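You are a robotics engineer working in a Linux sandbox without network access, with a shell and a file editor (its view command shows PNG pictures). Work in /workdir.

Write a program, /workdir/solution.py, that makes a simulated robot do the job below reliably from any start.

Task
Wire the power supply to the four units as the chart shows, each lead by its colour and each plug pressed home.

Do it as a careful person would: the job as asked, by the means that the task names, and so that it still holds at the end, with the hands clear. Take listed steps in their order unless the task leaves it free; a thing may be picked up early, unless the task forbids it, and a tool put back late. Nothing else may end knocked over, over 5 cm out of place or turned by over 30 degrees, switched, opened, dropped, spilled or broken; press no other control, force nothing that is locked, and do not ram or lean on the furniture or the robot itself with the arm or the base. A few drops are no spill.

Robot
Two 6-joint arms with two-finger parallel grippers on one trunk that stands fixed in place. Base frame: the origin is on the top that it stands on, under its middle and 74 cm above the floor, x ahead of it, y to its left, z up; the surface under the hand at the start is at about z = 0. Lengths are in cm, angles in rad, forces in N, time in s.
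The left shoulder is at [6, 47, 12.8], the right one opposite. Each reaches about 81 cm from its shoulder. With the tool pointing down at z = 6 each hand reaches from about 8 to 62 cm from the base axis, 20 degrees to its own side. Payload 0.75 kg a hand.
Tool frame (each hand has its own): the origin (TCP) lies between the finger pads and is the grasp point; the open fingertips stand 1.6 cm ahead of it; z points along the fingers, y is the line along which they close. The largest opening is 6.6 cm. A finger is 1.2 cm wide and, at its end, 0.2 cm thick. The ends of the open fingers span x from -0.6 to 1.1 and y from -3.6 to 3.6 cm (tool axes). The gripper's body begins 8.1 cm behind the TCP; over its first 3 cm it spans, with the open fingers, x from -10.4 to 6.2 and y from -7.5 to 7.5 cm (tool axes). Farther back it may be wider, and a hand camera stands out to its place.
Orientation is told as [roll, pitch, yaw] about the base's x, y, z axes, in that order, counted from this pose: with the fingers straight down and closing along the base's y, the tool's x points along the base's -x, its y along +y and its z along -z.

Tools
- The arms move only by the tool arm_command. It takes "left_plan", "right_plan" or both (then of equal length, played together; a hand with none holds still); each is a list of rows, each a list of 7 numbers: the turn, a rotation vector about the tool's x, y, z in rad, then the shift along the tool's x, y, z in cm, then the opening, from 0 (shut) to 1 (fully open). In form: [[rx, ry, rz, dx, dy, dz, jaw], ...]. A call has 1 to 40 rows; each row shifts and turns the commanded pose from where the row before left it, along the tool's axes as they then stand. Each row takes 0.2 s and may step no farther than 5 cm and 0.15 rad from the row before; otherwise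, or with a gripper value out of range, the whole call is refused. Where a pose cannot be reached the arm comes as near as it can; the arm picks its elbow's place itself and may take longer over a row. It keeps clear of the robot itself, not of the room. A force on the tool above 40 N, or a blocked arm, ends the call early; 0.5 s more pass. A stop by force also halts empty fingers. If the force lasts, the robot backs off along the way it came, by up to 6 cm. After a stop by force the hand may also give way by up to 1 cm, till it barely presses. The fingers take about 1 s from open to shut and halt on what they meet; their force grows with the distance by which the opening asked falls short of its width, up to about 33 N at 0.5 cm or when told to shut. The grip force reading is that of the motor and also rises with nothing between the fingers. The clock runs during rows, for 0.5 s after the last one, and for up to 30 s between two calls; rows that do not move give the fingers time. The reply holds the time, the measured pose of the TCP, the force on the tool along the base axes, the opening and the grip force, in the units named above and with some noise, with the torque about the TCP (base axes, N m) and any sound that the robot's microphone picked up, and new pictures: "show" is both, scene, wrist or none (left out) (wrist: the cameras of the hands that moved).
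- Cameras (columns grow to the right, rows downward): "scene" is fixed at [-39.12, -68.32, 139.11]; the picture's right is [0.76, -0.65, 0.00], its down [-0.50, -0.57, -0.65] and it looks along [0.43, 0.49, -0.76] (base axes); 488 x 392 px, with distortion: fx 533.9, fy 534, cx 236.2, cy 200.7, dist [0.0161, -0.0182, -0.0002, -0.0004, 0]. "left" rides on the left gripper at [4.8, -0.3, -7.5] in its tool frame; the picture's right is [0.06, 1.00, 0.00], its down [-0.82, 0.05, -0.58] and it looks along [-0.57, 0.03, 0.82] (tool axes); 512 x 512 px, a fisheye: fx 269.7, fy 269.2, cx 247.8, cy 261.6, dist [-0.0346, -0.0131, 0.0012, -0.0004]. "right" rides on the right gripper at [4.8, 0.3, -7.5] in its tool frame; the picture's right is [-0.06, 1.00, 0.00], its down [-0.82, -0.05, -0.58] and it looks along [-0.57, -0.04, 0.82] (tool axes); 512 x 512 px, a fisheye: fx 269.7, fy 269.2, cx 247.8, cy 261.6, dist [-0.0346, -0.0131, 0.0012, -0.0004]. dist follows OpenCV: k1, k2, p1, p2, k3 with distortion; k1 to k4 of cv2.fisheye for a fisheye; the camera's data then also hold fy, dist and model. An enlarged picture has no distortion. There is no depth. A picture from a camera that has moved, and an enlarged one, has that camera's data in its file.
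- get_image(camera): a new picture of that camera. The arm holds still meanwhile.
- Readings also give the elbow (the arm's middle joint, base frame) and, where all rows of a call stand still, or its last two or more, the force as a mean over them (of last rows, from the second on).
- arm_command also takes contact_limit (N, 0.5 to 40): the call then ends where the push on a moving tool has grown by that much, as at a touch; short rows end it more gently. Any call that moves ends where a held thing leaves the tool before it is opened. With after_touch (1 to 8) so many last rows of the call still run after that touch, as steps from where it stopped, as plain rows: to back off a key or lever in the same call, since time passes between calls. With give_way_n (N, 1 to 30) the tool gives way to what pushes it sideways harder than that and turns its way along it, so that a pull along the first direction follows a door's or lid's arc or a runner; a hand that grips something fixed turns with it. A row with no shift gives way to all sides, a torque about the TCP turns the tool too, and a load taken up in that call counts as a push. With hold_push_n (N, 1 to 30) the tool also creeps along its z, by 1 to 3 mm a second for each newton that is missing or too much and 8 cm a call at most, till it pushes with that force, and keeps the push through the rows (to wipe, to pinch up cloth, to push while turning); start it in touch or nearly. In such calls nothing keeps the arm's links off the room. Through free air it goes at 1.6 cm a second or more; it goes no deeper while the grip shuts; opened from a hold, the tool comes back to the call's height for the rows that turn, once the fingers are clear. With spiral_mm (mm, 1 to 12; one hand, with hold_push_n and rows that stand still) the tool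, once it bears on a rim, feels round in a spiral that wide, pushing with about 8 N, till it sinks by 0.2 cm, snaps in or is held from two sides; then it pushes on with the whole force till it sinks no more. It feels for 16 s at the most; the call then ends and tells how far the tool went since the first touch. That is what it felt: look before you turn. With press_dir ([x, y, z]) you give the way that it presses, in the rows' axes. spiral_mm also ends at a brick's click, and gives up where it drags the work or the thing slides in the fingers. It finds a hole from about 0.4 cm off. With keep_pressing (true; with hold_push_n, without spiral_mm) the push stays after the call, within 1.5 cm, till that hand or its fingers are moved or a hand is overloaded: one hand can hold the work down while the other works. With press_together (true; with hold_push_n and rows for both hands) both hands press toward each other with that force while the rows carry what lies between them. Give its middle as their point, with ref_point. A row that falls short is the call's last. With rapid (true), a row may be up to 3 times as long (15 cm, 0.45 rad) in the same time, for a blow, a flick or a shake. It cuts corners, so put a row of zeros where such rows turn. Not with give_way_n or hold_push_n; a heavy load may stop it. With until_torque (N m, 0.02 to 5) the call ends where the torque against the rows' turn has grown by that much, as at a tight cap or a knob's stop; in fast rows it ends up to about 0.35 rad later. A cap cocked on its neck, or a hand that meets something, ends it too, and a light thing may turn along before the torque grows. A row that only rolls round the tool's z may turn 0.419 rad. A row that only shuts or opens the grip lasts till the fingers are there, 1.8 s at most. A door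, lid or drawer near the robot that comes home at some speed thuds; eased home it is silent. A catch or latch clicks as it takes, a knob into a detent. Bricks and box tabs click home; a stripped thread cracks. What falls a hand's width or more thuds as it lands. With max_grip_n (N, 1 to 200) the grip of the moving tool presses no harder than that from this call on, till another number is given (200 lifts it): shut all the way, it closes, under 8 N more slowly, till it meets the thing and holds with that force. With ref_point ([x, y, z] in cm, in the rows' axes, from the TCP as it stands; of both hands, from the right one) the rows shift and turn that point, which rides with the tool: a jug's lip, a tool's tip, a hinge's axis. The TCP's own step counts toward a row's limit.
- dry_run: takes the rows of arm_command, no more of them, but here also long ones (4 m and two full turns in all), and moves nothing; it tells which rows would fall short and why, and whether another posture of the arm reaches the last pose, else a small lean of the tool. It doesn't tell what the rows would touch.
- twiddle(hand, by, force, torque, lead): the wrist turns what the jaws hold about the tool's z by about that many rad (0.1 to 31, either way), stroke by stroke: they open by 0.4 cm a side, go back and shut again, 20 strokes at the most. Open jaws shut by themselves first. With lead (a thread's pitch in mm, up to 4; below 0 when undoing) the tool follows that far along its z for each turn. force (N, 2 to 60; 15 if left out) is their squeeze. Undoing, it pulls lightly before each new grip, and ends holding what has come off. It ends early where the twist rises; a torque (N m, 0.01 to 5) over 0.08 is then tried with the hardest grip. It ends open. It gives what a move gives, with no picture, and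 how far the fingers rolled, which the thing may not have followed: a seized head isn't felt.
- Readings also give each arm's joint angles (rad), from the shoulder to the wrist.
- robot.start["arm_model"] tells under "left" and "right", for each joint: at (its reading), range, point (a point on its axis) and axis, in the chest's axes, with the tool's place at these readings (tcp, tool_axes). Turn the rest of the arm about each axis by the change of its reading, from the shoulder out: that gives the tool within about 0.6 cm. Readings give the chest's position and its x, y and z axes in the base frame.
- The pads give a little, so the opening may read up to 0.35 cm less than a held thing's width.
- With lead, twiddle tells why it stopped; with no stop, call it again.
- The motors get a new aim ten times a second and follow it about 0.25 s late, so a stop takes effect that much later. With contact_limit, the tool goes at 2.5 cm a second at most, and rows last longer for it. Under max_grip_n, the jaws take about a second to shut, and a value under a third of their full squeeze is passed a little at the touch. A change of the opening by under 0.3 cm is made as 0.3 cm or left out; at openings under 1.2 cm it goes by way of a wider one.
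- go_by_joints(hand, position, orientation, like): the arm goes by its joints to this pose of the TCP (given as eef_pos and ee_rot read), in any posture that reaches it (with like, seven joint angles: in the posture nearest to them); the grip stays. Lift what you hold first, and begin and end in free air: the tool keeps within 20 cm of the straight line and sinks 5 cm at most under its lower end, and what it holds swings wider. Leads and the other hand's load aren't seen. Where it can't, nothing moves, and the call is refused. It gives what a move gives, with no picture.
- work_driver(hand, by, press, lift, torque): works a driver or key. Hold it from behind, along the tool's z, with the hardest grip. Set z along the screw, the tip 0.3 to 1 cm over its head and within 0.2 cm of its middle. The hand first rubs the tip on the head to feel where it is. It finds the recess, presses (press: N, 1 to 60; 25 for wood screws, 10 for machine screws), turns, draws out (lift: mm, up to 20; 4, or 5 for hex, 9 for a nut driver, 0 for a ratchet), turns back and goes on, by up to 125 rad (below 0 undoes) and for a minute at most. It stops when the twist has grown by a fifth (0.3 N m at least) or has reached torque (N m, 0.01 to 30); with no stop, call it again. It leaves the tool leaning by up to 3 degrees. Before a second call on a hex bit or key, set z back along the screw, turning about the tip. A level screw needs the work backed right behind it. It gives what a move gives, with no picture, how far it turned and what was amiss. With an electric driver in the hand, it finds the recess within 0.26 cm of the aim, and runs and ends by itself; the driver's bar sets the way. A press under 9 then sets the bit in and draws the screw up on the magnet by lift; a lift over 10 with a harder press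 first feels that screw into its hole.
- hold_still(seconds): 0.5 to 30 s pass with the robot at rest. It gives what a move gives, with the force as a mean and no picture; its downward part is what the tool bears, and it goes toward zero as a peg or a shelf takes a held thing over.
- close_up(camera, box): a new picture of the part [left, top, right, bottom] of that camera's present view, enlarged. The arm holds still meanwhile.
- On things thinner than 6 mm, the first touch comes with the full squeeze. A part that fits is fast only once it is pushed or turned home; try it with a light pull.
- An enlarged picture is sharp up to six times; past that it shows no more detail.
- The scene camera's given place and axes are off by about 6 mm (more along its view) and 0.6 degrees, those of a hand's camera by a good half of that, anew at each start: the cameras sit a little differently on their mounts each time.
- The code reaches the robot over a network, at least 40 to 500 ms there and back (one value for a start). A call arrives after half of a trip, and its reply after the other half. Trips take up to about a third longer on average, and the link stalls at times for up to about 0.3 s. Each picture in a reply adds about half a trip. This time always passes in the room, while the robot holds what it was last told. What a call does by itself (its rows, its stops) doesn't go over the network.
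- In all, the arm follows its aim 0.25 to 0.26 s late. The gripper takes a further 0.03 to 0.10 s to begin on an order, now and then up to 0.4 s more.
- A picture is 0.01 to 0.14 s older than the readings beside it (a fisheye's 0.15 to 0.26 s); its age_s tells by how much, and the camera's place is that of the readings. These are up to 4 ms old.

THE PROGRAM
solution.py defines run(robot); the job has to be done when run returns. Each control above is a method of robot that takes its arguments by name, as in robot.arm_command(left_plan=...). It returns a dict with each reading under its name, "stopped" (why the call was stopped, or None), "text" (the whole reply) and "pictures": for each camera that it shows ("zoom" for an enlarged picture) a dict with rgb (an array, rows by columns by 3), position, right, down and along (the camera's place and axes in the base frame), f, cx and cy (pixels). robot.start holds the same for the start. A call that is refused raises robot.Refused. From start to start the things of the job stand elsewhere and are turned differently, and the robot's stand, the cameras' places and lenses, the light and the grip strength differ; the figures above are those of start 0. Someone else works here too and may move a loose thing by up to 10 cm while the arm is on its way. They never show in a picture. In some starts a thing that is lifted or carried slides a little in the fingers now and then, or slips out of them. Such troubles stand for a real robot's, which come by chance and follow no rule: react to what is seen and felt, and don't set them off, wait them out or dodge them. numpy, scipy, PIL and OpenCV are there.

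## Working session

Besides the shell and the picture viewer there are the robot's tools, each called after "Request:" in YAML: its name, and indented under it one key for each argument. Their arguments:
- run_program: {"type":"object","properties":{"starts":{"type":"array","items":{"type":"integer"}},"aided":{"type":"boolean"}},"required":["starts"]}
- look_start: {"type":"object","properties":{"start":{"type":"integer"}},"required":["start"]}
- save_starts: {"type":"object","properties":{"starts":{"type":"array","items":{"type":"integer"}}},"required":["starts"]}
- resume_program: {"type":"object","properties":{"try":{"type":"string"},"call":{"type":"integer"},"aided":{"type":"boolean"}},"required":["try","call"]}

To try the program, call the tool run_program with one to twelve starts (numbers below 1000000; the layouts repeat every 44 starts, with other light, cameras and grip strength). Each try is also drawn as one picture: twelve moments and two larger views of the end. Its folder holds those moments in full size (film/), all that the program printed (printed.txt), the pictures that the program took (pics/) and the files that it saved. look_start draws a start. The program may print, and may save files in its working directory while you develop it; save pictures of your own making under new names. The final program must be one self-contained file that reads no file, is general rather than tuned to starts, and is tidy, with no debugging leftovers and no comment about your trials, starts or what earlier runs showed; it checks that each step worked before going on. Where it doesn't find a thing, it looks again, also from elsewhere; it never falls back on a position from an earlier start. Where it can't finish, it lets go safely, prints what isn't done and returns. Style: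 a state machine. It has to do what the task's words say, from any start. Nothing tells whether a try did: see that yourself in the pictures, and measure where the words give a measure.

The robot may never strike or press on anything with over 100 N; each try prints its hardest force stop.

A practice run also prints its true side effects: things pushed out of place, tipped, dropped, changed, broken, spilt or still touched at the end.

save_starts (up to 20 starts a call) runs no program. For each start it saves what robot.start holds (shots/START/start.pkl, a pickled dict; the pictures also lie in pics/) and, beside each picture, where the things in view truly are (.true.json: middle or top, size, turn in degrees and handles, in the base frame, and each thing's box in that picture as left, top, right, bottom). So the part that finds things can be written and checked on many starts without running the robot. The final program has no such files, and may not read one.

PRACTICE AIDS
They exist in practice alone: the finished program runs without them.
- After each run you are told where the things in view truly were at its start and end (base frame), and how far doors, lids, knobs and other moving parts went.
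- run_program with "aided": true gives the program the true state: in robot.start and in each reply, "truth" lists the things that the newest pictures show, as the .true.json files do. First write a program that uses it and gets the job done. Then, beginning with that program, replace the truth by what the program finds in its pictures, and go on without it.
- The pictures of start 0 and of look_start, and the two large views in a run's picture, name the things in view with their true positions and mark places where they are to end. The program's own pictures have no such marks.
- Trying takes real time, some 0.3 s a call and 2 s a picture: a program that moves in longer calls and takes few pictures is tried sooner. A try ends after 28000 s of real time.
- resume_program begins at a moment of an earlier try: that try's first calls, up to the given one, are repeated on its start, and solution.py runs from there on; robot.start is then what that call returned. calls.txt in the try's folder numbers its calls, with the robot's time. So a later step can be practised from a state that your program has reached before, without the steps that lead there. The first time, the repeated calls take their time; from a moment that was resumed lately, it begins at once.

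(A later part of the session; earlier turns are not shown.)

```bash
cd /workdir && cat src/80_job*
```

```text
# ---------------------------------------------------------------- the job

class State(Enum):
    FIND_BASE = auto()
    CALIBRATE = auto()
    READ_CHART = auto()
    SURVEY = auto()
    CHOOSE_LEAD = auto()
    FIND_PLUGS = auto()
    MAKE_PLAN = auto()
    PICK = auto()
    RELAY = auto()
    CARRY = auto()
    INSERT = auto()
    RELEASE = auto()
    VERIFY = auto()
    RECOVER = auto()
    FINISH = auto()


HIGH_HOVER, LOW_HOVER = 7.5, 1.5
HOME_AT_LEAST, PRESS_FORCE = 0.36, 16.0
ROUNDS_PER_LEAD = 12


def backed(pose, distance):
    return pose.shifted(-distance * pose.R[:, 2])


def outward(side):
    return np.array([1.0, 1.0 if side == "left" else -1.0, 1.0])


class Job:
    """The state machine. Each state's method checks its own work and returns the next state."""

    def __init__(self, robot):
        self.cell = Cell(robot)
        self.room, self.calibration = self.cell.room, self.cell.calibration
        self.arm = self.wiring = self.colour = self.plan = self.tactics = self.seat = None
        self.base_found, self.calibrated, self.surveyed = False, set(), False
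        self.hints = {colour: [] for colour in HUES}
        self.rounds = Counter()

    def run(self):
        state = State.FIND_BASE
        while state is not None:
            try:
                state = getattr(self, state.name.lower())()
            except (Setback, self.cell.robot.Refused) as setback:
                print(f"{state.name}: {setback}")
                self.rounds["setbacks"] += 1
                state = None if state is State.FINISH else State.RECOVER if self.rounds["setbacks"] < 40 \
                    else State.FINISH

    # ------------------------------------------------------------ helpers

    def _park(self, arm):
        pose = Pose(tool_axes(0.0), outward(arm.side) * [30.0, 44.0, 30.0])
        if norm(arm.tool().p - pose.p) > 3:
            arm.travel(pose, FULL_OPENING)

    def _use(self, side):
        """Hands the work to that arm, with the other one out of its way."""
        if self.arm is not self.cell.arms[side]:
            self._park(self.cell.arms[SIDES[1 - SIDES.index(side)]])
            self.arm = self.cell.arms[side]
        return self.arm

    def _nearest_arm(self, point):
        def distance(arm):
            return norm((point - arm.kinematics.shoulder)[:2]) - (10 if arm is self.arm else 0)

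        return self._use(min(self.cell.arms.values(), key=distance).side)

    def _finder(self, views, colour=None):
        return PlugFinder(views, colour or self.colour, self.calibration.base())

    def _open_sockets(self, colour):
        return [number for number in self.wiring[colour] if number not in self.room.seated]

    def _note_plugs(self, views):
        """Brings the loose plugs up to date with the views; returns those that they show, by colour."""
        shown = {}
        for colour in HUES:
            seated = [self.room.home(number) for number, own in self.room.seated.items() if own == colour]
            found = [plug for plug in (self._finder(views, colour).search() if len(seated) < 2 else [])
                     if plug.score > 0.7 and self.room.to_chart(plug.centre) > 0.4
                     and (plug.centre[2] < 3.2 or self.room.to_base(plug.centre) < 10)
                     and all(norm(plug.centre - other.centre) > 1.5 for other in seated)]
            kept = [plug for plug in self.room.loose[colour]
                    if all(norm(plug.centre - other.centre) > 2.5 for other in found)
                    and not self._finder(views, colour).would_show(plug)]
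            self.room.loose[colour] = (found + kept)[:2 - len(seated)]
            shown[colour] = found[:2 - len(seated)]
        return shown

    # ------------------------------------------------------------ getting to know the place

    def find_base(self):
        arms = self.cell.arms.values()
        self.base_found = self.rounds["setbacks"] == 0 and any(
            self.cell.find_base(arm, self.cell.first_picture(arm)) for arm in arms)
        for place, arm in itertools.product(([24.0, 24.0, 30.0], [32.0, 12.0, 28.0]), arms):
            if not self.base_found:
                start = arm.tool()
                arm.nudge(UP * max(0.0, place[2] - start.p[2]), stride=3.0)
                arm.glide(Pose(tool_axes(0.0), outward(arm.side) * place), FULL_OPENING)
                self.base_found = self.cell.find_base(arm, self.cell.picture(arm))
        return State.CALIBRATE if self.base_found else State.FINISH

    def calibrate(self):
        """Sights the base from the most telling poses till each camera's place on its hand is known."""
        for side in ("right", "left"):
            arm, sightings = self._use(side), 0
            for _ in range(7):
                if side in self.calibrated:
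                    break
                targets = self.calibration.base()([[x, 0.0, TOP] for x in (0.0, -7.0 * outward(side)[1])])
                viewpoints = [pair for target in targets
                              for pair in self.cell.viewpoints(arm, target, 21.0, pitches=(35, 0, -35))]
                view = self.cell.visit(arm, [(0.3 * cost + 3 * np.log(self.calibration.doubt(side, pose)), pose)
                                             for cost, pose in viewpoints])
                sightings += view is not None and view.marks > 0
                if sightings >= 3 and self.calibration.doubt(side) < 0.13 or sightings >= 5:
                    self.calibrated.add(side)
            if sightings >= 3:
                self.calibrated.add(side)
            if side not in self.calibrated:
                raise Setback(f"the {side} camera does not make out the base")
        return State.READ_CHART

    def read_chart(self):
        arm, views = self._use("left"), []
        for x, distance in ((0, 34), (10, 30), (-10, 30), (18, 28), (-16, 28), (5, 40)):
            target = self.calibration.base()([x, 21.0, 11.0])
            facing = self.calibration.base().R[:, 1]
            viewpoints = self.cell.viewpoints(arm, target, distance, pitches=(-20, -35))
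            view = self.cell.visit(arm, [(cost + 6 * angle_between(pose.R[:2, 2], facing[:2]), pose)
                                         for cost, pose in viewpoints])
            views += [] if view is None else [view]
            chart = find_chart(views)
            if chart is not None and wiring_of(chart[1]) is not None:
                self.room.chart, self.wiring = chart[0], wiring_of(chart[1])
                return State.SURVEY
        raise Setback("the chart cannot be read")

    def survey(self):
        for x in (24.0, -26.0):
            target = self.calibration.base()([x, -8.0, 0.0])
            self._note_plugs(self.cell.look_round(self._nearest_arm(target), target, 32.0))
        self.surveyed = True
        return State.CHOOSE_LEAD

    # ------------------------------------------------------------ one plug after another

    def choose_lead(self):
        """The leads of the inner supply sockets go first, as their cords would be hardest to get past later."""
        waiting = [colour for colour in HUES if self._open_sockets(colour) and self.rounds[colour] < ROUNDS_PER_LEAD]
        if not waiting:
            return State.VERIFY

        def rank(colour):
            x = SOCKETS[self.wiring[colour][0], 0]
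            return self.rounds[colour] // 6, len(self._open_sockets(colour)), abs(x), -x

        self.colour = min(waiting, key=rank)
        self.rounds[self.colour] += 1
        return State.FIND_PLUGS

    def find_plugs(self):
        known, wanted = self.room.loose[self.colour], len(self._open_sockets(self.colour))
        places = ([np.mean([plug.centre for plug in known], axis=0)] if known else []) + self.hints[self.colour]
        sweep = self.calibration.base()([(x, y, 0.0) for x in (0, -20, 20, -36, 34) for y in (-14, 4)])
        if places:
            sweep = sweep[np.argsort(norm(sweep - places[0], axis=1))]
        for target in places + list(sweep):
            for _ in range(2):
                shown = self._note_plugs(self.cell.look_round(self._nearest_arm(target), target, 22.0))[self.colour]
                if not shown:
                    break
                middle = np.mean([plug.centre for plug in shown], axis=0)
                if norm(middle - target) < 10:
                    self.room.loose[self.colour] = self.room.loose[self.colour][:wanted]
                    return State.MAKE_PLAN
                target = middle
        raise Setback(f"no loose {self.colour} plug is to be seen")

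    def make_plan(self):
        self.tactics = Tactics(self.room, self.colour, self.wiring[self.colour])
        plans = self.tactics.direct_plans()
        if min((plan.cost for plan in plans), default=np.inf) > 11:
            plans += self.tactics.relay_plans()
        if not plans:
            raise Setback(f"the {self.colour} plug is out of the hands' reach")
        self.plan = min(plans, key=lambda plan: (plan.socket is None and plan.cost > RELAY_COST, plan.cost))
        return State.PICK

    def _sight_loose(self, plug, enlarged):
        """The plug as the hand's camera now shows it."""
        view = self.cell.picture(self.arm)
        if enlarged:
            view = self.cell.close_up(self.arm, view, plug.at(-0.3), 2.6)
        seen = self._finder([view]).fit([plug], shift=1.0, swing=0.3)[0]
        if seen.score < 0.7 or norm(seen.centre - plug.centre) > 2.0 or angle_between(seen.axis, plug.axis) > 0.4:
            raise Setback(f"the {self.colour} plug is not where it was")
        return seen, view

    def pick(self):
        arm, plug, grasp = self._use(self.plan.side), self.plan.plug, self.plan.grasp
        arm.travel(backed(grasp.pose, APPROACH), PINCH_OPENING)
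        for stage, gaps in enumerate(((3.0,), (1.2, 0.3, 0.0), (0.0,), (0.0,), ())):
            plug, view = self._sight_loose(plug, enlarged=stage >= 2)
            goal = grasp_pose(plug.settled(view.pose.p), grasp.pose.R[:, 1], grasp.angle)
            off = goal.local(arm.tool().p)
            if stage >= 2 and np.all(np.abs(off[:2]) < 0.3) and off[2] > -0.35 \
                    and norm(goal.offset_to(arm.tool())[3:]) < 0.1:
                break
            if arm.planner.clearance(goal.R[None], goal.p[None], PINCH_OPENING, but=self.plan.plug.centre)[0] < -0.2:
                raise Setback(f"the {self.colour} plug lies too close to something")
            for gap in gaps:
                arm.steer(backed(goal, gap), 1.0 if gap > 1 else 0.8)
        self.aside = self.tactics.aside(self.plan.plug, arm.tool())
        held = plug.moved(arm.tool().inverse())
        arm.grip(0.0)
        if not arm.holds_plug():
            raise Setback(f"the fingers did not close on the {self.colour} plug alone")
        arm.held = held
        self.room.loose[self.colour].remove(self.plan.plug)
        self.hints[self.colour] = [self.plan.plug.centre]
        arm.nudge(4 * UP, stride=2.0)
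        self._check_hold()
        return State.RELAY if self.plan.socket is None else State.CARRY

    def _check_hold(self):
        if not self.arm.holds_plug():
            self.arm.held = None
            self.hints[self.colour].insert(0, self.arm.tool().p * [1, 1, 0])
            raise Setback(f"the {self.colour} plug has slipped from the fingers")

    def _anchor(self):
        """Where the cord is tied down, if the lead's other plug is seated."""
        ends = [self.room.home(number) for number in self.wiring[self.colour] if number in self.room.seated]
        return ends[0].at(RELIEF_END) if ends else None

    def _let_go(self):
        arm = self.arm
        arm.relax()
        arm.grip(PINCH_OPENING)
        arm.held = None
        arm.nudge(2.0 * UP - 4.0 * arm.tool().R[:, 2], stride=2.0)

    def _lay_down(self, spot, angle):
        arm = self.arm
        turned = turn(UP * np.arctan2(spot.axis[1], spot.axis[0])) @ lying_grasp(angle)[0].R
        pose = seating_pose(arm.held, spot, turned)
        arm.travel(pose.shifted(3.0 * UP), anchor=self._anchor())
        for gap in (1.0, 0.15):
            arm.steer(pose.shifted(gap * UP), 0.9)
        self._check_hold()
        self._let_go()
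        self.room.loose[self.colour].append(spot)

    def relay(self):
        self._lay_down(self.plan.spot, self.plan.grasp.angle)
        return State.CHOOSE_LEAD

    def carry(self):
        """Takes the plug over its socket. A first plug goes high, and its twin is let down on a chosen spot."""
        arm = self.arm
        delivery = self.tactics.delivery(arm.side, arm.held, self.plan.socket, self.aside)
        if not np.isfinite(delivery.cost):
            raise Setback(f"the {self.colour} plug cannot be seated as it is held")
        if delivery.hang is not None:
            self.room.loose[self.colour] = []
            arm.travel(delivery.hang.shifted(HANG_HEIGHT * UP), heights=(HANG_HEIGHT,), rest=4)
            self._check_hold()
            arm.glide(delivery.hang.shifted(TOUCHDOWN_HEIGHT * UP), stride=2.0)
            self.hints[self.colour] = [delivery.landing]
        arm.travel(delivery.seat.shifted(HIGH_HOVER * UP), anchor=self._anchor(), stride=3.0)
        self._check_hold()
        self.seat = delivery.seat
        return State.INSERT

    def _over(self, socket, gap):
        """The tool's pose with the held plug upright and its pin's tip that far above socket."""
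        return seating_pose(self.arm.held, Plug(socket + (PIN_TIP + gap) * UP, -UP), self.seat.R)

    def _sight_held(self, view):
        """Corrects how the plug sits in the fingers, where it is likeliest to have slid along its own length."""
        arm = self.arm
        to_view = arm.reckoning(view).inverse() @ arm.tool()
        guess = arm.held.moved(to_view)
        closing = to_view.R[:, 1]
        trust = np.column_stack([0.4 * guess.axis, 0.4 * closing, 0.05 * np.cross(guess.axis, closing)])
        zoom = self.cell.close_up(arm, view, guess.at(0.9), 2.4)
        seen = self._finder([zoom]).fit([guess], shift=trust, swing=0.05)[0]
        if seen.score < 0.75:
            guesses = [Plug(guess.at(slide), turn(closing * swing) @ guess.axis)
                       for slide in (-0.6, 0.0, 0.8) for swing in (-0.3, 0.0, 0.3)]
            seen = self._finder([zoom]).fit(guesses, shift=0.4, swing=0.3)[0]
        if seen.score > 0.6:
            arm.held = seen.moved(to_view.inverse())
        return norm(seen.tip - guess.tip)

    def _take_aim(self):
        """Hovers over the socket; returns where that is by the arm's own reckoning."""
        arm, number = self.arm, self.plan.socket
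        for gap in (LOW_HOVER + 1.0, LOW_HOVER, LOW_HOVER):
            arm.steer(self._over(self.room.socket(number), gap), stride=2.0)
            self._check_hold()
            view = self.cell.look(arm)
            if self._sight_held(view) < 0.6:
                break
        return arm.reckoning(view)(self.room.socket(number))

    def _press(self, socket):
        """Brings the pin down into the socket, steering as it goes; returns how deep it went."""
        arm = self.arm
        arm.steer(self._over(socket, 1.2), 0.8)
        for gap in (0.6, 0.3, 0.2, 0.2, 0.15):
            miss = arm.plug().tip - socket
            if miss[2] < 0.45 and norm(miss[:2]) < 0.07:
                break
            arm.nudge(0.75 * (gap * UP - miss))
        for _ in range(10):
            miss = arm.plug().tip - socket
            if arm.push() > PRESS_FORCE or miss[2] < -HOME_DEPTH - 0.4:
                break
            arm.nudge([-0.6 * miss[0], -0.6 * miss[1], -0.4], stride=0.3)
        return (socket - arm.plug().tip)[2]

    def insert(self):
        arm = self.arm
        self.cell.look(arm)
        for _ in range(3):
            socket = self._take_aim()
            if self._press(socket) > HOME_AT_LEAST:
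                return State.RELEASE
            arm.relax()
            arm.feel(PRESS_FORCE, 4)
            if (socket - arm.plug().tip)[2] > HOME_AT_LEAST:
                return State.RELEASE
            arm.relax()
            arm.nudge(4 * UP)
        raise Setback(f"the {self.colour} plug does not go into socket {SOCKET_NAMES[self.plan.socket]}")

    def _inspect(self, number, view):
        """The plug that stands in that socket as an enlarged picture shows it, and how deep its pin is."""
        home = self.room.home(number)
        zoom = self.cell.close_up(self.arm, view, home.centre, 3.2)
        guesses = [Plug(home.at(-rise), -UP) for rise in (0.0, 0.4)]
        seen = self._finder([zoom], self.room.seated[number]).fit(guesses, shift=np.diag([0.05, 0.05, 0.5]),
                                                                  swing=0.15, pivot=PIN_TIP)[0]
        return seen, TOP - seen.tip[2]

    def release(self):
        number = self.plan.socket
        self._let_go()
        self.room.seated[number] = self.colour
        seen, depth = self._inspect(number, self.cell.look(self.arm))
        if seen.score < 0.6 or depth < HOME_AT_LEAST:
            del self.room.seated[number]
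            self.hints[self.colour].append(seen.centre)
            print(f"RELEASE: the {self.colour} plug is not home in socket {SOCKET_NAMES[number]}")
        return State.CHOOSE_LEAD

    # ------------------------------------------------------------ ending

    def verify(self):
        return State.FINISH

    def recover(self):
        """Frees the working hand, laying down what it holds, and takes up the work where it stands."""
        arm = self.arm
        if arm is not None and arm.tool().p[2] < 12 or arm.jaw == 0:
            self._let_go()
        if not self.base_found:
            return State.FIND_BASE
        if len(self.calibrated) < 2:
            return State.CALIBRATE
        if self.wiring is None:
            return State.READ_CHART
        return State.CHOOSE_LEAD if self.surveyed else State.SURVEY

    def finish(self):
        if self.base_found:
            for arm in self.cell.arms.values():
                self._park(arm)
        return None


def run(robot):
    Job(robot).run()
```

```bash
cd /workdir && cat src/70_arm* src/75_cell*
```

```text
# ---------------------------------------------------------------- moving an arm

class Setback(Exception):
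    """A step did not come off as planned."""


def reading_of(reply, side):
    R = Rotation.from_euler("xyz", reply[side + "_ee_rot"]).as_matrix() @ FINGERS_DOWN
    return Pose(R, reply[side + "_eef_pos"])


def row_between(start, end, jaw):
    step = start.inverse() @ end
    return [float(value) for value in (*rotvec_of(step.R), *step.p, jaw)]


class Arm:
    """Moves one arm to true poses. aim is the commanded pose, which the soft joints trail."""

    def __init__(self, cell, side):
        self.cell, self.side = cell, side
        self.kinematics = cell.calibration.kinematics[side]
        self.planner = Planner(cell.room, self.kinematics)
        self.aim, self.aim_is_sure = self.reading(), True
        self.jaw = min(1.0, self.opening() / FULL_OPENING)
        self.held = None

    def reading(self):
        return reading_of(self.cell.reply, self.side)

    def joints(self):
        return np.array(self.cell.reply[self.side + "_joint angles"])[JOINTS]

    def opening(self):
        return self.cell.reply[self.side + "_opening"]

    def push(self):
        """The upward force on the tool, friction included."""
        return self.cell.reply[self.side + "_contact_force"][2]

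    def tool(self):
        return self.cell.calibration.tool(self.side, self.reading(), self.joints())

    def plug(self):
        return self.held.moved(self.tool())

    def _aim_for(self, pose):
        q = self.kinematics.solve(pose.R, pose.p)[0] - self.cell.calibration.offsets(self.side)
        return self.kinematics.forward(q)[0]

    def _command(self, rows, **options):
        self.cell.reply = self.cell.robot.arm_command(**{self.side + "_plan": rows}, **options)
        self.jaw = rows[-1][6]
        if self.cell.reply["stopped"] or "out of reach" in self.cell.reply["text"]:
            self.aim, self.aim_is_sure = self.reading(), False
            raise Setback(f"the {self.side} arm was stopped")

    def _follow(self, aims, opening=None, stride=4.0, rest=0):
        """Commands the aims in turn, in rows of at most stride that ease in and out."""
        jaw = self.jaw if opening is None else opening / FULL_OPENING
        aims = [self.aim] + aims
        offsets = np.array([a.offset_to(b) for a, b in zip(aims, aims[1:])])
        lengths = np.maximum(norm(offsets[:, :3], axis=1) / stride, norm(offsets[:, 3:], axis=1) / 0.14) + 1e-6
        marks = np.r_[0, np.cumsum(lengths)]
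        pace = np.ones(int(marks[-1]) + 1) if marks[-1] < 2 else np.r_[0.5, np.ones(int(marks[-1])), 0.5]
        steps = [self.aim]
        for mark in np.cumsum(pace) / pace.sum() * marks[-1]:
            k = min(np.searchsorted(marks, mark) - 1, len(lengths) - 1)
            steps.append(aims[k].nudged(offsets[k] * (mark - marks[k]) / lengths[k]))
        steps += [steps[-1]] * rest
        for first in range(0, len(steps) - 1, 40):
            part = steps[first:first + 41]
            self.aim = part[-1]
            self._command([row_between(a, b, jaw) for a, b in zip(part, part[1:])])

    def nudge(self, shift, spin=(0, 0, 0), opening=None, stride=1.0):
        """Shifts and turns the commanded pose (base axes)."""
        self._follow([self.aim.nudged(np.r_[shift, spin])], opening, stride)

    def steer(self, pose, gain=1.0, stride=1.5):
        """Moves the commanded pose by what the tool still lacks of pose."""
        offset = gain * self.tool().offset_to(pose)
        self.nudge(offset[:3], offset[3:], stride=stride)

    def glide(self, pose, opening=None, stride=3.0, rest=0):
        """Goes straight to pose, without regard to the room."""
        self._follow([self._aim_for(pose)], opening, stride, rest)

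    def travel(self, pose, opening=None, stride=4.0, rest=0, **limits):
        """Goes to pose by a free way."""
        self._regain_aim()
        width = self.opening() if opening is None else max(opening, self.opening())
        way = self.planner.route(self.tool(), pose, width, self.held, **limits)
        if way is None:
            raise Setback(f"the {self.side} arm has no free way")
        self._follow([self._aim_for(step) for step in way], opening, stride, rest)
        if norm(self.tool().p - pose.p) > 4:
            raise Setback(f"the {self.side} arm fell short")

    def grip(self, opening):
        self._command([[0.0] * 6 + [opening / FULL_OPENING]])

    def holds_plug(self):
        return self.jaw == 0 and 0.95 < self.opening() < 1.35

    def reckoning(self, view):
        """Takes places as the view shows them to where the arm's own readings put them."""
        return self.tool() @ self.cell.calibration.mount(self.side) @ view.pose.inverse()

    def relax(self):
        """Takes the commanded pose back to where the tool is, so that it no longer presses."""
        if not self.aim_is_sure:
            try:
                self._command([[0.0] * 3 + (-0.15 * UP @ self.tool().R).tolist() + [self.jaw]] * 4, contact_limit=0.5)
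            except Setback:
                return
        self._follow([self.reading()], stride=0.5)

    def feel(self, force, width):
        """Presses down with that force, feeling round for the hole in a spiral of that width (mm)."""
        try:
            self._command([[0.0] * 6 + [self.jaw]] * 3, hold_push_n=force, spiral_mm=width,
                          press_dir=(-UP @ self.tool().R).tolist())
        except Setback:
            pass
        self.aim, self.aim_is_sure = self.reading(), False

    def _regain_aim(self):
        """Names the commanded pose outright where a stop has reset it or the wrist has flipped over."""
        read = self.reading()
        q = self.kinematics.solve(read.R, read.p)[0]
        if self.aim_is_sure and np.abs(q - self.joints()).max() < 0.5:
            return
        try:
            self.cell.reply = self.cell.robot.go_by_joints(
                hand=self.side, position=read.p.tolist(), like=np.insert(q, 2, 0.0).tolist(),
                orientation=Rotation.from_matrix(read.R @ FINGERS_DOWN).as_euler("xyz").tolist())
            self.aim, self.aim_is_sure = read, True
        except self.cell.robot.Refused:
            pass


# ---------------------------------------------------------------- the robot and what it sees

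class Cell:
    """The two arms, their cameras, the running calibration and the room."""

    def __init__(self, robot):
        self.robot, self.reply = robot, robot.start
        start = robot.start
        chest = Pose(Rotation.from_matrix(np.array(start["chest axes"]).T).as_matrix(), start["chest position"])
        kinematics = {side: Kinematics(start["arm_model"][side], chest) for side in SIDES}
        mounts = {side: reading_of(start, side).inverse() @ View(start["pictures"][side]).pose for side in SIDES}
        self.calibration = Calibration(kinematics, mounts)
        self.room = Room(self.calibration)
        self.arms = {side: Arm(self, side) for side in SIDES}
        self.finder = BaseFinder()

    def _hand_view(self, arm, picture, light=None):
        mount = self.calibration.mount(arm.side)
        view = View(picture, mount, arm.opening(), light)
        view.pose = arm.tool() @ mount
        return view

    def first_picture(self, arm):
        return self._hand_view(arm, self.robot.start["pictures"][arm.side])

    def picture(self, arm):
        return self._hand_view(arm, self.robot.get_image(camera=arm.side)["pictures"][arm.side])

    def look(self, arm):
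        """A new picture from the arm's camera, placed by the base where that shows in it."""
        view = self.picture(arm)
        view.marks = self._sight_base(arm, view)
        if not view.marks and self._marks_due(view) >= 12 and self._seek_base(view, 13.0, 30):
            view.marks = self._sight_base(arm, view)
        return view

    def _marks_due(self, view):
        marks = self.calibration.base()(np.c_[self.finder.marks[:, :2], np.full(len(self.finder.marks), TOP)])
        distance = norm(marks - view.pose.p, axis=1)
        return np.sum(view.shows(marks) & (distance < 36) & (view.pose.p[2] - TOP > 0.3 * distance))

    def _sight_base(self, arm, view):
        """Corrects the calibration and the view's pose by the base's print; returns how many marks agree."""
        calibration, read, q = self.calibration, arm.reading(), arm.joints()
        expected, _, cov = calibration.expect(arm.side, read, q)
        spread = 2 * np.sqrt(np.diag(cov)) + np.r_[[0.2] * 3, rad([0.5] * 3)]
        unsure = spread[3:].max() > rad(2.5)
        camera, marks, cov = self.finder.locate(view, expected, spread, reach=4.0 if unsure else 1.5,
                                                yaws=rad([-6, -3, 0, 3, 6] if unsure else [0]),
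                                                tilts=rad([-3, 0, 3] if unsure else [0]))
        if len(marks) < (7 if unsure else 4):
            return 0
        if not calibration.observe(arm.side, read, q, camera, cov):
            if len(marks) < 8:
                return 0
            calibration.place_base(calibration.base(), 1.5)
            if not calibration.observe(arm.side, read, q, camera, cov):
                return 0
        view.pose = calibration.base() @ camera
        return len(marks)

    def find_base(self, arm, view):
        """Searches the whole bench ahead of the robot for the base, whose units face the robot."""
        self.calibration.place_base(Pose(turn(UP * rad(-90)), [32.0, 5.0, 0.0]), 25.0)
        return self._seek_base(view, 25.0, 24) and self._sight_base(arm, view) > 0

    def _seek_base(self, view, reach, swing):
        """Searches the view for the base within reach and swing (degrees) of where it was thought to be."""
        prior = self.calibration.base().inverse() @ view.pose
        camera, marks, _ = self.finder.locate(view, prior, np.r_[[2.0] * 3, rad([4] * 3)], reach, enough=12,
                                              yaws=rad(np.arange(-swing, swing + 1, 3)), tilts=rad([-3, 0, 3]))
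        if len(marks) < 10:
            return False
        base = view.pose @ camera.inverse()
        self.calibration.place_base(Pose(base.R, base(UP * TOP)), 3.0)
        return True

    def close_up(self, arm, view, point, radius):
        """An enlarged picture of what lies within radius of point; the arm has not moved since view."""
        half = np.clip(view.focal[0] * radius / norm(point - view.pose.p), 42, 110)
        middle = np.clip(view.pixels(point), half, view.size - 1 - half)
        box = [int(value) for value in (*(middle - half), *(middle + half))]
        zoom = self._hand_view(arm, self.robot.close_up(camera=arm.side, box=box)["pictures"]["zoom"], view.light)
        zoom.pose, zoom.marks = view.pose, view.marks
        return zoom

    def viewpoints(self, arm, target, distance, **options):
        return arm.planner.viewpoints(arm.tool(), target, distance, self.calibration.mount(arm.side), **options)

    def visit(self, arm, viewpoints):
        """Looks from the cheapest of the viewpoints that the arm has a free way to; None if there is none."""
        for _, pose in sorted(viewpoints, key=lambda pair: pair[0])[:4]:
            if arm.planner.route(arm.tool(), pose, FULL_OPENING) is not None:
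                arm.travel(pose, FULL_OPENING)
                return self.look(arm)
        return None

    def look_round(self, arm, target, distance, count=2):
        """Views of target along different lines of sight."""
        views = []
        for _ in range(count):
            view = self.visit(arm, self.viewpoints(arm, target, distance, taken=[target - v.pose.p for v in views]))
            if view is not None:
                views.append(view)
        return views
```

```bash
cd /workdir && cat src/30_base* src/35_chart* src/40_plug*
```

```text
# ---------------------------------------------------------------- the machine base

# Its own frame: x runs from socket A to socket D, y from the units to the supply, z up from the table.
TOP = 4.6
COLUMNS = np.array([-9.9, -3.3, 3.3, 9.9])
SUPPLY_ROW, UNIT_ROW = 5.5, -3.9
SOCKETS = np.array([(x, y, TOP) for y in (SUPPLY_ROW, UNIT_ROW) for x in COLUMNS])
SOCKET_NAMES = ["A", "B", "C", "D", "PUMP", "BRUSH", "LAMP", "HEATER"]
UNIT_LABEL_HEIGHTS = [1.16, 0.96, 1.18, 0.82]
BLOCKS = np.array([[(-13.5, 2.5, 0), (13.5, 9.0, TOP)], [(-14.2, -9.8, 0), (14.2, 9.8, 1.1)]]
                  + [[(x - 2.7, -8.7, 0), (x + 2.7, -1.3, TOP)] for x in COLUMNS])
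FACE_LOW, FACE_HIGH = np.array([-15.0, -10.5]), np.array([15.0, 10.5])
FINE, COARSE = 20, 6
LETTER_WIDTHS = dict(zip("ABCDEHLMOPRSTUVWY24 ", (72, 72, 72, 72, 67, 72, 61, 83, 78, 67, 72, 67, 61, 72, 67, 94,
                                                  67, 56, 56, 28)))


def lettering(text, size):
    """Ink cover of text in bold capitals, stretched to fill size = (columns, rows)."""
    font, letters = ImageFont.load_default(100), []
    for letter in text:
        cell = np.zeros((72, LETTER_WIDTHS[letter]), np.uint8)
        if letter != " ":
            sheet = Image.new("L", (160, 160))
            ImageDraw.Draw(sheet).text((20, 10), letter, fill=255, font=font, stroke_width=3)
            left, right = (2, 2) if letter in "ATVWY" else (4, 4) if letter in "COS24" else (7, 4)
            cell[:, left:-right] = sheet.crop(sheet.getbbox()).resize((cell.shape[1] - left - right, 72))
        letters.append(cell)
    strip = Image.fromarray(np.hstack(letters))
    return np.asarray(strip.crop(strip.getbbox()).resize(size, Image.BOX), np.float32) / 255


def draw_top_face():
    """The brightness of the base's top plane as printed, and the marks on it (middle, half size)."""
    scale = 5 * FINE
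    face = np.full(((FACE_HIGH - FACE_LOW) * scale).astype(int)[::-1], 0.8, np.float32)
    marks = []

    def cell(x, y):
        return int(round((x - FACE_LOW[0]) * scale)), int(round((FACE_HIGH[1] - y) * scale))

    def write(text, x, y, width, height, shade, pieces):
        (u0, v0), (u1, v1) = cell(x - width / 2, y + height / 2), cell(x + width / 2, y - height / 2)
        ink = lettering(text, (u1 - u0, v1 - v0))
        face[v0:v1, u0:u1] += ink * (shade - face[v0:v1, u0:u1])
        for k in range(pieces):
            middle = x + width * ((k + 0.5) / pieces - 0.5)
            marks.append((middle, y, width / pieces / 2 + 0.15, height / 2 + 0.2))

    cv2.rectangle(face, cell(*BLOCKS[0, 0, :2]), cell(*BLOCKS[0, 1, :2]), 1.0, -1)
    write("POWER SUPPLY  24 V", 0.0, 8.23, 10.46, 0.7, 0.2, 4)
    for k, x in enumerate(COLUMNS):
        dark = k % 2 == 0
        cv2.rectangle(face, cell(*BLOCKS[2 + k, 0, :2]), cell(*BLOCKS[2 + k, 1, :2]), 0.4 if dark else 1.1, -1)
        write(SOCKET_NAMES[k], x - 1.99, 5.51, 1.54, 1.68, 0.2, 1)
        write(SOCKET_NAMES[4 + k], x + 0.01, -7.31, 4.65, UNIT_LABEL_HEIGHTS[k], 1.5 if dark else 0.2, 3)
    for x, y, _ in SOCKETS:
        cv2.circle(face, cell(x, y), int(0.4 * scale), 0.9, -1)
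        cv2.circle(face, cell(x, y), int(0.33 * scale), 0.25, -1)
        marks.append((x, y, 0.7, 0.7))
    return face, np.array(marks)


def detail(image, free):
    """Local contrast of a brightness image; zero where it is not free."""
    weight = free.astype(np.float32)
    shade = np.log(image + 0.03 * np.mean(image) + 1e-3) * weight
    surround = cv2.GaussianBlur(shade, (0, 0), 4) / (cv2.GaussianBlur(weight, (0, 0), 4) + 1e-3)
    band = (shade - surround) * weight
    return band / (np.sqrt(cv2.GaussianBlur(band * band, (0, 0), 5)) + 0.06)


def peak_of(scores):
    """Best score and its place (column, row) between the cells; the place is None on the border."""
    _, best, _, (u, v) = cv2.minMaxLoc(scores)
    if not (0 < u < scores.shape[1] - 1 and 0 < v < scores.shape[0] - 1):
        return best, None
    shifts = [0.5 * (a - b) / min(a + b - 2 * best, -1e-9)
              for a, b in ((scores[v, u - 1], scores[v, u + 1]), (scores[v - 1, u], scores[v + 1, u]))]
    return best, np.array([u, v]) + shifts


class BaseFinder:
    """Finds where a picture was taken from, in the base's frame, by the print on the base's top."""

    def __init__(self):
        face, self.marks = draw_top_face()
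        extent = FACE_HIGH - FACE_LOW
        self.fine = cv2.resize(face, (extent * FINE).astype(int), interpolation=cv2.INTER_AREA)
        coarse = cv2.GaussianBlur(cv2.resize(face, (extent * COARSE).astype(int), interpolation=cv2.INTER_AREA),
                                  (0, 0), 0.6)
        self.coarse = detail(coarse, np.ones_like(coarse))

    @staticmethod
    def _flatten(view, grey, camera, low, high, scale):
        """The picture laid onto the top plane, and where that is of use."""
        columns, rows = np.round((high - low) * scale).astype(int)
        x, y = np.meshgrid(low[0] + (np.arange(columns) + 0.5) / scale, high[1] - (np.arange(rows) + 0.5) / scale)
        local = camera.local(np.dstack([x, y, np.full_like(x, TOP)]))
        pixels = view.pixels_of_local(local)
        steep = camera.p[2] - TOP > 0.17 * norm(local, axis=-1)
        return view.sample(grey, pixels), (view.sample(view.free, pixels) > 0) & steep

    def _search(self, view, grey, guesses, reach):
        """The guesses, each shifted to where the whole top plane matches best, the best first."""
        found = []
        for camera in guesses:
            flat, free = self._flatten(view, grey, camera, FACE_LOW - reach, FACE_HIGH + reach, COARSE)
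            scores = cv2.matchTemplate(detail(flat, free), self.coarse, cv2.TM_CCORR)
            _, best, _, (u, v) = cv2.minMaxLoc(scores)
            found.append((best, camera.shifted([reach - u / COARSE, v / COARSE - reach, 0])))
        return [camera for _, camera in sorted(found, key=lambda pair: -pair[0])]

    def _match_marks(self, view, grey, camera, reach):
        """Marks (base frame) and the pixels at which they are seen."""
        points, pixels = [], []
        for x, y, half_x, half_y in self.marks:
            first = np.round(np.array([x - half_x - FACE_LOW[0], FACE_HIGH[1] - y - half_y]) * FINE).astype(int)
            size = np.round(np.array([half_x, half_y]) * 2 * FINE).astype(int)
            if not view.sample(view.free, view.pixels([[x, y, TOP]], camera))[0]:
                continue
            corner = np.array([FACE_LOW[0] + first[0] / FINE, FACE_HIGH[1] - (first[1] + size[1]) / FINE])
            flat, free = self._flatten(view, grey, camera, corner - reach, corner + size / FINE + reach, FINE)
            rim = int(round(reach * FINE))
            if free[rim:-rim, rim:-rim].mean() < 0.9:
                continue
            step = norm(view.pixels([[x + 0.1, y, TOP], [x, y + 0.1, TOP]], camera)
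                        - view.pixels([x, y, TOP], camera), axis=1)
            blur = np.clip(0.09 * FINE / (step + 1e-6), 0.5, 4.0)
            pattern = cv2.GaussianBlur(self.fine[first[1] - 10:first[1] + size[1] + 10,
                                                 first[0] - 10:first[0] + size[0] + 10],
                                       (0, 0), sigmaX=blur[0], sigmaY=blur[1])[10:-10, 10:-10]
            score, place = peak_of(cv2.matchTemplate(flat, pattern, cv2.TM_CCOEFF_NORMED))
            if place is not None and score > 0.66:
                shift = (place - rim) / FINE
                points.append([x, y, TOP])
                pixels.append(view.pixels([x + shift[0], y - shift[1], TOP], camera))
        return np.array(points), np.array(pixels)

    def _refine(self, view, grey, camera, prior, spread):
        for reach in (0.9, 0.5, 0.3):
            points, pixels = self._match_marks(view, grey, camera, reach)
            if len(points) < 3:
                return camera, points[:0], None
            noise = (0.3 + 0.02 * view.focal[0] / norm(points - camera.p, axis=1))[:, None]

            def misses(x):
                return (view.pixels(points, prior.nudged(x)) - pixels) / noise

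            def cost(x, softness):
                miss = misses(x)
                damped = miss / (1 + np.sum(miss ** 2, axis=1, keepdims=True) / softness ** 2) ** 0.4
                return np.r_[damped.ravel(), x / spread]

            fit = least_squares(cost, prior.offset_to(camera), args=(10 * reach,), x_scale=spread, max_nfev=40)
            camera = prior.nudged(fit.x)
        good = norm(misses(fit.x), axis=1) < 3
        return camera, points[good], np.linalg.inv(fit.jac.T @ fit.jac)

    def locate(self, view, prior, spread, reach=2.5, yaws=(0.0,), tilts=(0.0,), enough=7):
        """The camera's pose, the marks that agree with it and its covariance, starting from prior."""
        grey = view.rgb.astype(np.float32).mean(axis=2)
        shrink = view.focal[0] / max(prior.p[2] - TOP, 10.0) / FINE
        if shrink > 1.5:
            grey = cv2.GaussianBlur(grey, (0, 0), min(0.35 * shrink, 1.5))
        about = SOCKETS[np.argmin(norm(SOCKETS - prior.p, axis=1))] if reach < 5 else np.zeros(3)
        guesses = []
        for yaw, tilt in itertools.product(yaws, tilts):
            spin = turn(UP * yaw)
            guesses.append(Pose(spin @ prior.R @ turn([tilt, 0, 0]), about + spin @ (prior.p - about)))
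        best = None
        for guess in self._search(view, grey, guesses, reach)[:3]:
            result = self._refine(view, grey, guess, prior if reach < 5 else guess, spread)
            if best is None or len(result[1]) > len(best[1]):
                best = result
            if len(best[1]) >= enough:
                break
        return best


# ---------------------------------------------------------------- the chart

# Its own frame is laid out like the base's. Each dot stands for the socket of the same number.
CHART_DOTS = np.array([(x, y, z) for y, z in ((0.6, 18.2), (-6.15, 6.0)) for x in (-14.1, -4.7, 4.7, 14.1)])
DOT_SPACING = 9.4
CHART_FRONT, CHART_BACK, CHART_HALF_WIDTH, CHART_HEIGHT, CHART_LEAN = -9.7, 9.7, 21.0, 26.5, rad(61)


def find_chart(views):
    """The chart's pose and the colour of each dot that was seen; None if the views do not show it."""
    spots = [(view.pose.p, view.rays(pixel), radius / view.focal[0], colour)
             for view in views for colour in HUES for pixel, radius in zip(*view.blobs(colour))]
    if len(spots) < 5:
        return None
    eyes, rays, sizes, colours = (np.array(column) for column in zip(*spots))

    def misses(x):
        to_dots = Pose(turn(UP * x[2]), [x[0], x[1], 0])(CHART_DOTS) - eyes[:, None]
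        radius = sizes[:, None] * norm(to_dots, axis=2)
        off = np.cross(to_dots, rays[:, None])
        return off, np.where((radius > 0.5) & (radius < 1.2), norm(off, axis=2), np.inf)

    reach = (CHART_DOTS[4, 2] - eyes[:, 2]) / np.minimum(rays[:, 2], -1e-3)
    lower = (eyes + rays * reach[:, None])[(sizes * reach > 0.5) & (sizes * reach < 1.2), :2]
    best, most = None, 0
    for a, b in itertools.permutations(lower, 2):
        steps = round(norm(b - a) / DOT_SPACING)
        along = unit(b - a)
        back = np.array([-along[1], along[0]])
        if 1 <= steps <= 3 and abs(norm(b - a) - steps * DOT_SPACING) < 1.5 and back @ a > 0:
            for first in CHART_DOTS[4:8 - steps]:
                x = np.r_[a - first[0] * along - first[1] * back, np.arctan2(along[1], along[0])]
                fits = np.clip(1 - (misses(x)[1].min(axis=0) / 2.5) ** 2, 0, 1).sum()
                if fits > most:
                    best, most = x, fits
    if most < 4:
        return None
    for within in (2.2, 1.3):
        near = misses(best)[1] < within
        if near.any(axis=0).sum() < 5:
            return None
        best = least_squares(lambda x: misses(x)[0][near].ravel(), best, loss="soft_l1", f_scale=0.3).x
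    read = {k: Counter(colours[near[:, k]].tolist()).most_common(1)[0][0] for k in range(8) if near[:, k].any()}
    return Pose(turn(UP * best[2]), [best[0], best[1], 0]), read


def wiring_of(dots):
    """Each colour's supply socket and unit socket; None unless the dots that were read settle all four."""
    wiring = {colour: [] for colour in HUES}
    for row in (range(4), range(4, 8)):
        found = {dots[k]: k for k in row if k in dots}
        if len(found) < max(3, sum(k in dots for k in row)):
            return None
        for colour in HUES:
            wiring[colour].append(found.get(colour, sum(row) - sum(found.values())))
    return wiring


# ---------------------------------------------------------------- plugs

# Places along a plug are counted from its middle toward the pin.
PIN_TIP, BODY_FRONT, BODY_REAR, RELIEF_END = 2.3, 1.3, -1.26, -2.3
BODY_RADIUS, RIM_RADIUS, CHAMFER, CORD_RADIUS = 0.633, 0.54, 0.1, 0.18
RELIEF_RADII = (0.4, 0.28)
HOME_DEPTH = 0.5


class Plug:
    """A plug's middle and the direction in which its pin points."""

    def __init__(self, centre, axis, score=0.0):
        self.centre, self.axis, self.score = np.array(centre, float), unit(axis), score

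    def at(self, along):
        return self.centre + np.multiply.outer(along, self.axis)

    def moved(self, pose):
        return Plug(pose(self.centre), pose.R @ self.axis, self.score)

    @property
    def tip(self):
        return self.at(PIN_TIP)

    def settled(self, eye):
        """A plug that seems to float just over the table, moved down onto it along the line of sight from eye."""
        if abs(self.axis[2]) > 0.25 or not BODY_RADIUS < self.centre[2] < 1.3:
            return self
        sight = self.centre - eye
        return Plug(self.centre + sight * (BODY_RADIUS - self.centre[2]) / sight[2], self.axis, self.score)


def plug_outline(centres, axes, eye):
    """Points on the coloured outline of each plug as seen from eye, and which of them can be trusted."""
    rim = np.array([25, 45, 62, 118, 135, 155])
    along = np.r_[np.tile(np.linspace(BODY_REAR + 0.2, BODY_FRONT - 0.2, 8), 2), [-1.75, -2.1] * 2]
    radii = np.r_[[BODY_RADIUS] * 8, [-BODY_RADIUS] * 8, 0.35, 0.3, -0.35, -0.3]
    c, a = centres[:, None], axes[:, None]
    sight = unit(centres - eye)[:, None]
    facing = np.sum(sight * a, axis=2)
    side = unit(np.cross(a, sight))
    points = [c + along[:, None] * a + radii[:, None] * side]
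    trusted = [(along > BODY_REAR) | (np.abs(facing) < 0.7)]
    for sign, end in ((1, BODY_FRONT), (-1, BODY_REAR)):
        sight = unit(c + end * a - eye)
        ahead = sign * unit(a - np.sum(a * sight, axis=2, keepdims=True) * sight)
        outward = np.cos(rad(rim))[:, None] * side + np.sin(rad(rim))[:, None] * ahead
        lengthwise = np.sum(outward * a, axis=2, keepdims=True)
        radial = outward - lengthwise * a
        on_face = np.abs(lengthwise) * CHAMFER > norm(radial, axis=2, keepdims=True) * (BODY_RADIUS - RIM_RADIUS)
        point = c + np.where(on_face, end, end - sign * CHAMFER) * a \
            + np.where(on_face, RIM_RADIUS, BODY_RADIUS) * unit(radial)
        points.append(point)
        off_middle = np.abs(np.sum((point - c) * side, axis=2))
        trusted.append(off_middle > 0.45 if sign < 0 else (off_middle > 0.3) | (facing > -0.1))
    return np.concatenate(points, axis=1), np.concatenate(trusted, axis=1)


def behind_blocks(base, eye, points):
    """Whether the machine base stands between eye and each point."""
    start = base.local(eye)
    way = (base.local(points) - start)[..., None, None, :] + 1e-9
    cuts = (BLOCKS + [[0.1], [-0.1]] - start) / way
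    enter, leave = cuts.min(axis=-2).max(axis=-1), cuts.max(axis=-2).min(axis=-1)
    return np.any((enter < leave) & (enter > 0) & (enter < 1), axis=-1)


class PlugFinder:
    """Fits the plug's shape to the patches of one colour in views of an unchanged scene."""

    def __init__(self, views, colour, base):
        self.views, self.colour, self.base = views, colour, base

    def _seen(self, view, points):
        return view.shows(points) & ~behind_blocks(self.base, view.pose.p, points)

    def would_show(self, plug):
        return any(norm(plug.centre - view.pose.p) < 40 and self._seen(view, plug.at(np.array([-2.0, 0.0, 1.5]))).all()
                   for view in self.views)

    def _misses(self, centres, axes):
        """How far each outline point lies from the patch's edge, in units of the expected error."""
        misses = []
        for view in self.views:
            points = plug_outline(centres, axes, view.pose.p)[0]
            pixels = view.pixels(points)
            depth = ndimage.map_coordinates(view.colour_depth(self.colour), np.moveaxis(pixels[..., ::-1], -1, 0),
                                            order=1, mode="nearest") + 0.4
            scale = view.focal[0] / norm(points - view.pose.p, axis=2)
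            misses.append(depth / np.hypot(0.6, 0.025 * scale))
        return np.concatenate(misses, axis=1)

    def _usable(self, centres, axes):
        outlines = [plug_outline(centres, axes, view.pose.p) for view in self.views]
        return np.concatenate([trusted & self._seen(view, points)
                               for view, (points, trusted) in zip(self.views, outlines)], axis=1)

    def fit(self, guesses, shift=2.0, swing=1.0, pivot=0.0):
        """Refines the guesses, trusted to within swing and, at pivot, shift (a length, or three as columns)."""
        first = np.array([guess.at(pivot) for guess in guesses])
        axes = np.array([guess.axis for guess in guesses])
        sideways = np.array([across(axis) for axis in axes])
        trust = np.linalg.inv(block_diag(np.dot(shift, np.eye(3)), swing, swing)).T

        def plugs(x):
            turned = unit(axes + np.einsum("nk,nkj->nj", x[:, 3:], sideways))
            return first + x[:, :3] - pivot * turned, turned

        def residuals(x):
            centres, turned = plugs(x)
            lowest = centres[:, 2] + np.minimum(PIN_TIP * turned[:, 2] - 0.1, -BODY_RADIUS + 0.05)
            return np.c_[self._misses(centres, turned), x @ trust, np.minimum(lowest, 0) / 0.15]

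        x = np.zeros((len(guesses), 5))
        for softness in (12, 10, 8, 6, 5, 4, 3, 3, 2, 2, 2, 2):
            r = residuals(x)
            slope = np.stack([(residuals(x + 0.02 * step) - r) / 0.02 for step in np.eye(5)], axis=2)
            weight = np.ones_like(r)
            weight[:, :-6] = self._usable(*plugs(x)) / (1 + (r[:, :-6] / softness) ** 2)
            normal = np.einsum("nk,nki,nkj->nij", weight, slope, slope) + np.diag([2, 2, 2, 6, 6])
            step = np.linalg.solve(normal, np.einsum("nk,nki,nk->ni", weight, slope, r)[..., None])[..., 0]
            x -= step / np.maximum(1, np.abs(step / [1, 1, 1, 0.35, 0.35]).max(axis=1, keepdims=True))
        fitted = [Plug(centre, axis) for centre, axis in zip(*plugs(x))]
        for plug in fitted:
            plug.score = self.score(plug)
        return sorted(fitted, key=lambda plug: -plug.score)

    def score(self, plug):
        """1 where the plug's silhouette and the patches agree in full; 0 or less where they do not."""
        u, v = across(plug.axis)
        angles = np.linspace(0, 2 * np.pi, 16, endpoint=False)[:, None]
        circle = np.cos(angles) * u + np.sin(angles) * v
        body = [(BODY_FRONT, RIM_RADIUS), (BODY_FRONT - CHAMFER, BODY_RADIUS), (BODY_REAR + CHAMFER, BODY_RADIUS),
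                (BODY_REAR, RIM_RADIUS)]
        relief = [(BODY_REAR, RELIEF_RADII[0]), (RELIEF_END, RELIEF_RADII[1])]
        cord = [(RELIEF_END, CORD_RADIUS), (RELIEF_END - 0.9, CORD_RADIUS)]
        grid = np.stack(np.meshgrid(*[np.linspace(-3.2, 3.2, 65)] * 2), axis=-1)
        errors, weights = [], []
        for view in self.views:
            sight = plug.centre - view.pose.p
            plane = np.array(across(unit(sight)))
            shape = np.zeros(grid.shape[:2], np.uint8)
            for part in (body, relief, cord):
                rays = np.concatenate([plug.at(along) + radius * circle for along, radius in part]) - view.pose.p
                flat = (rays @ plane.T) * (sight @ sight / np.maximum(rays @ sight, 1e-3))[:, None]
                corners = np.round(np.clip(flat + 3.2, -50, 50) * 160).astype(np.int32)
                cv2.fillConvexPoly(shape, cv2.convexHull(corners), 1, shift=4)
                if part is relief:
                    solid = shape.copy()
            near = cv2.dilate(solid, cv2.getStructuringElement(cv2.MORPH_ELLIPSE, (11, 11))) > 0
            points = plug.centre + grid[near] @ plane
            seen = self._seen(view, points)
            depth = (view.sample(view.colour_depth(self.colour), view.pixels(points), -9) + 0.4) \
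                * norm(sight) / view.focal[0]
            inside = shape[near] > 0
            wrong = np.clip(np.where(inside, -depth - 0.04, depth) / 0.06, 0, 1) * np.where(inside, 1, 1.5)
            errors.append(wrong[seen].sum() / solid.sum())
            weights.append(np.sum(seen & inside) / solid.sum())
        return 1 - (sum(errors) + 0.03) / (sum(weights) + 0.03)

    def search(self, near=None, radius=np.inf):
        """All plugs that the views agree on, the surest first."""
        heights = np.arange(0.65, 9.5, 0.35)
        starts = []
        for view in self.views:
            for pixel, size in zip(*view.blobs(self.colour)):
                points = np.array([view.on_plane(pixel, height) for height in heights])
                thickness = (size + 0.4) * norm(points - view.pose.p, axis=1) / view.focal[0]
                agreement = -4 * np.abs(thickness - BODY_RADIUS) - 0.02 * heights
                for other in self.views:
                    depth = other.sample(other.colour_depth(self.colour), other.pixels(points), -9)
                    agreement += self._seen(other, points) * np.clip(
                        depth * norm(points - other.pose.p, axis=1) / other.focal[0], -0.6, 0.6)
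                k = np.argmax(agreement)
                if 0.38 < thickness[k] < 1.1 and (near is None or norm(points[k] - near) < radius):
                    starts.append((agreement[k], points[k]))
        headings = np.arange(8) * np.pi / 4
        axes = [-UP] + [[np.cos(heading), np.sin(heading), -dip] for heading in headings for dip in (0, 1)]
        tried, plugs = [], []
        for _, start in sorted(starts, key=lambda pair: -pair[0]):
            if len(tried) < 8 and all(norm(start - point) > 1.1 for point in tried + [p.centre for p in plugs]):
                tried.append(start)
                plugs.append(self.fit([Plug(start, axis) for axis in axes], swing=3.0)[0])
        found = []
        for plug in sorted(plugs, key=lambda plug: -plug.score):
            if plug.score > 0.6 and all(norm(plug.centre - other.centre) > 1.15 for other in found):
                found.append(plug)
        return found
```

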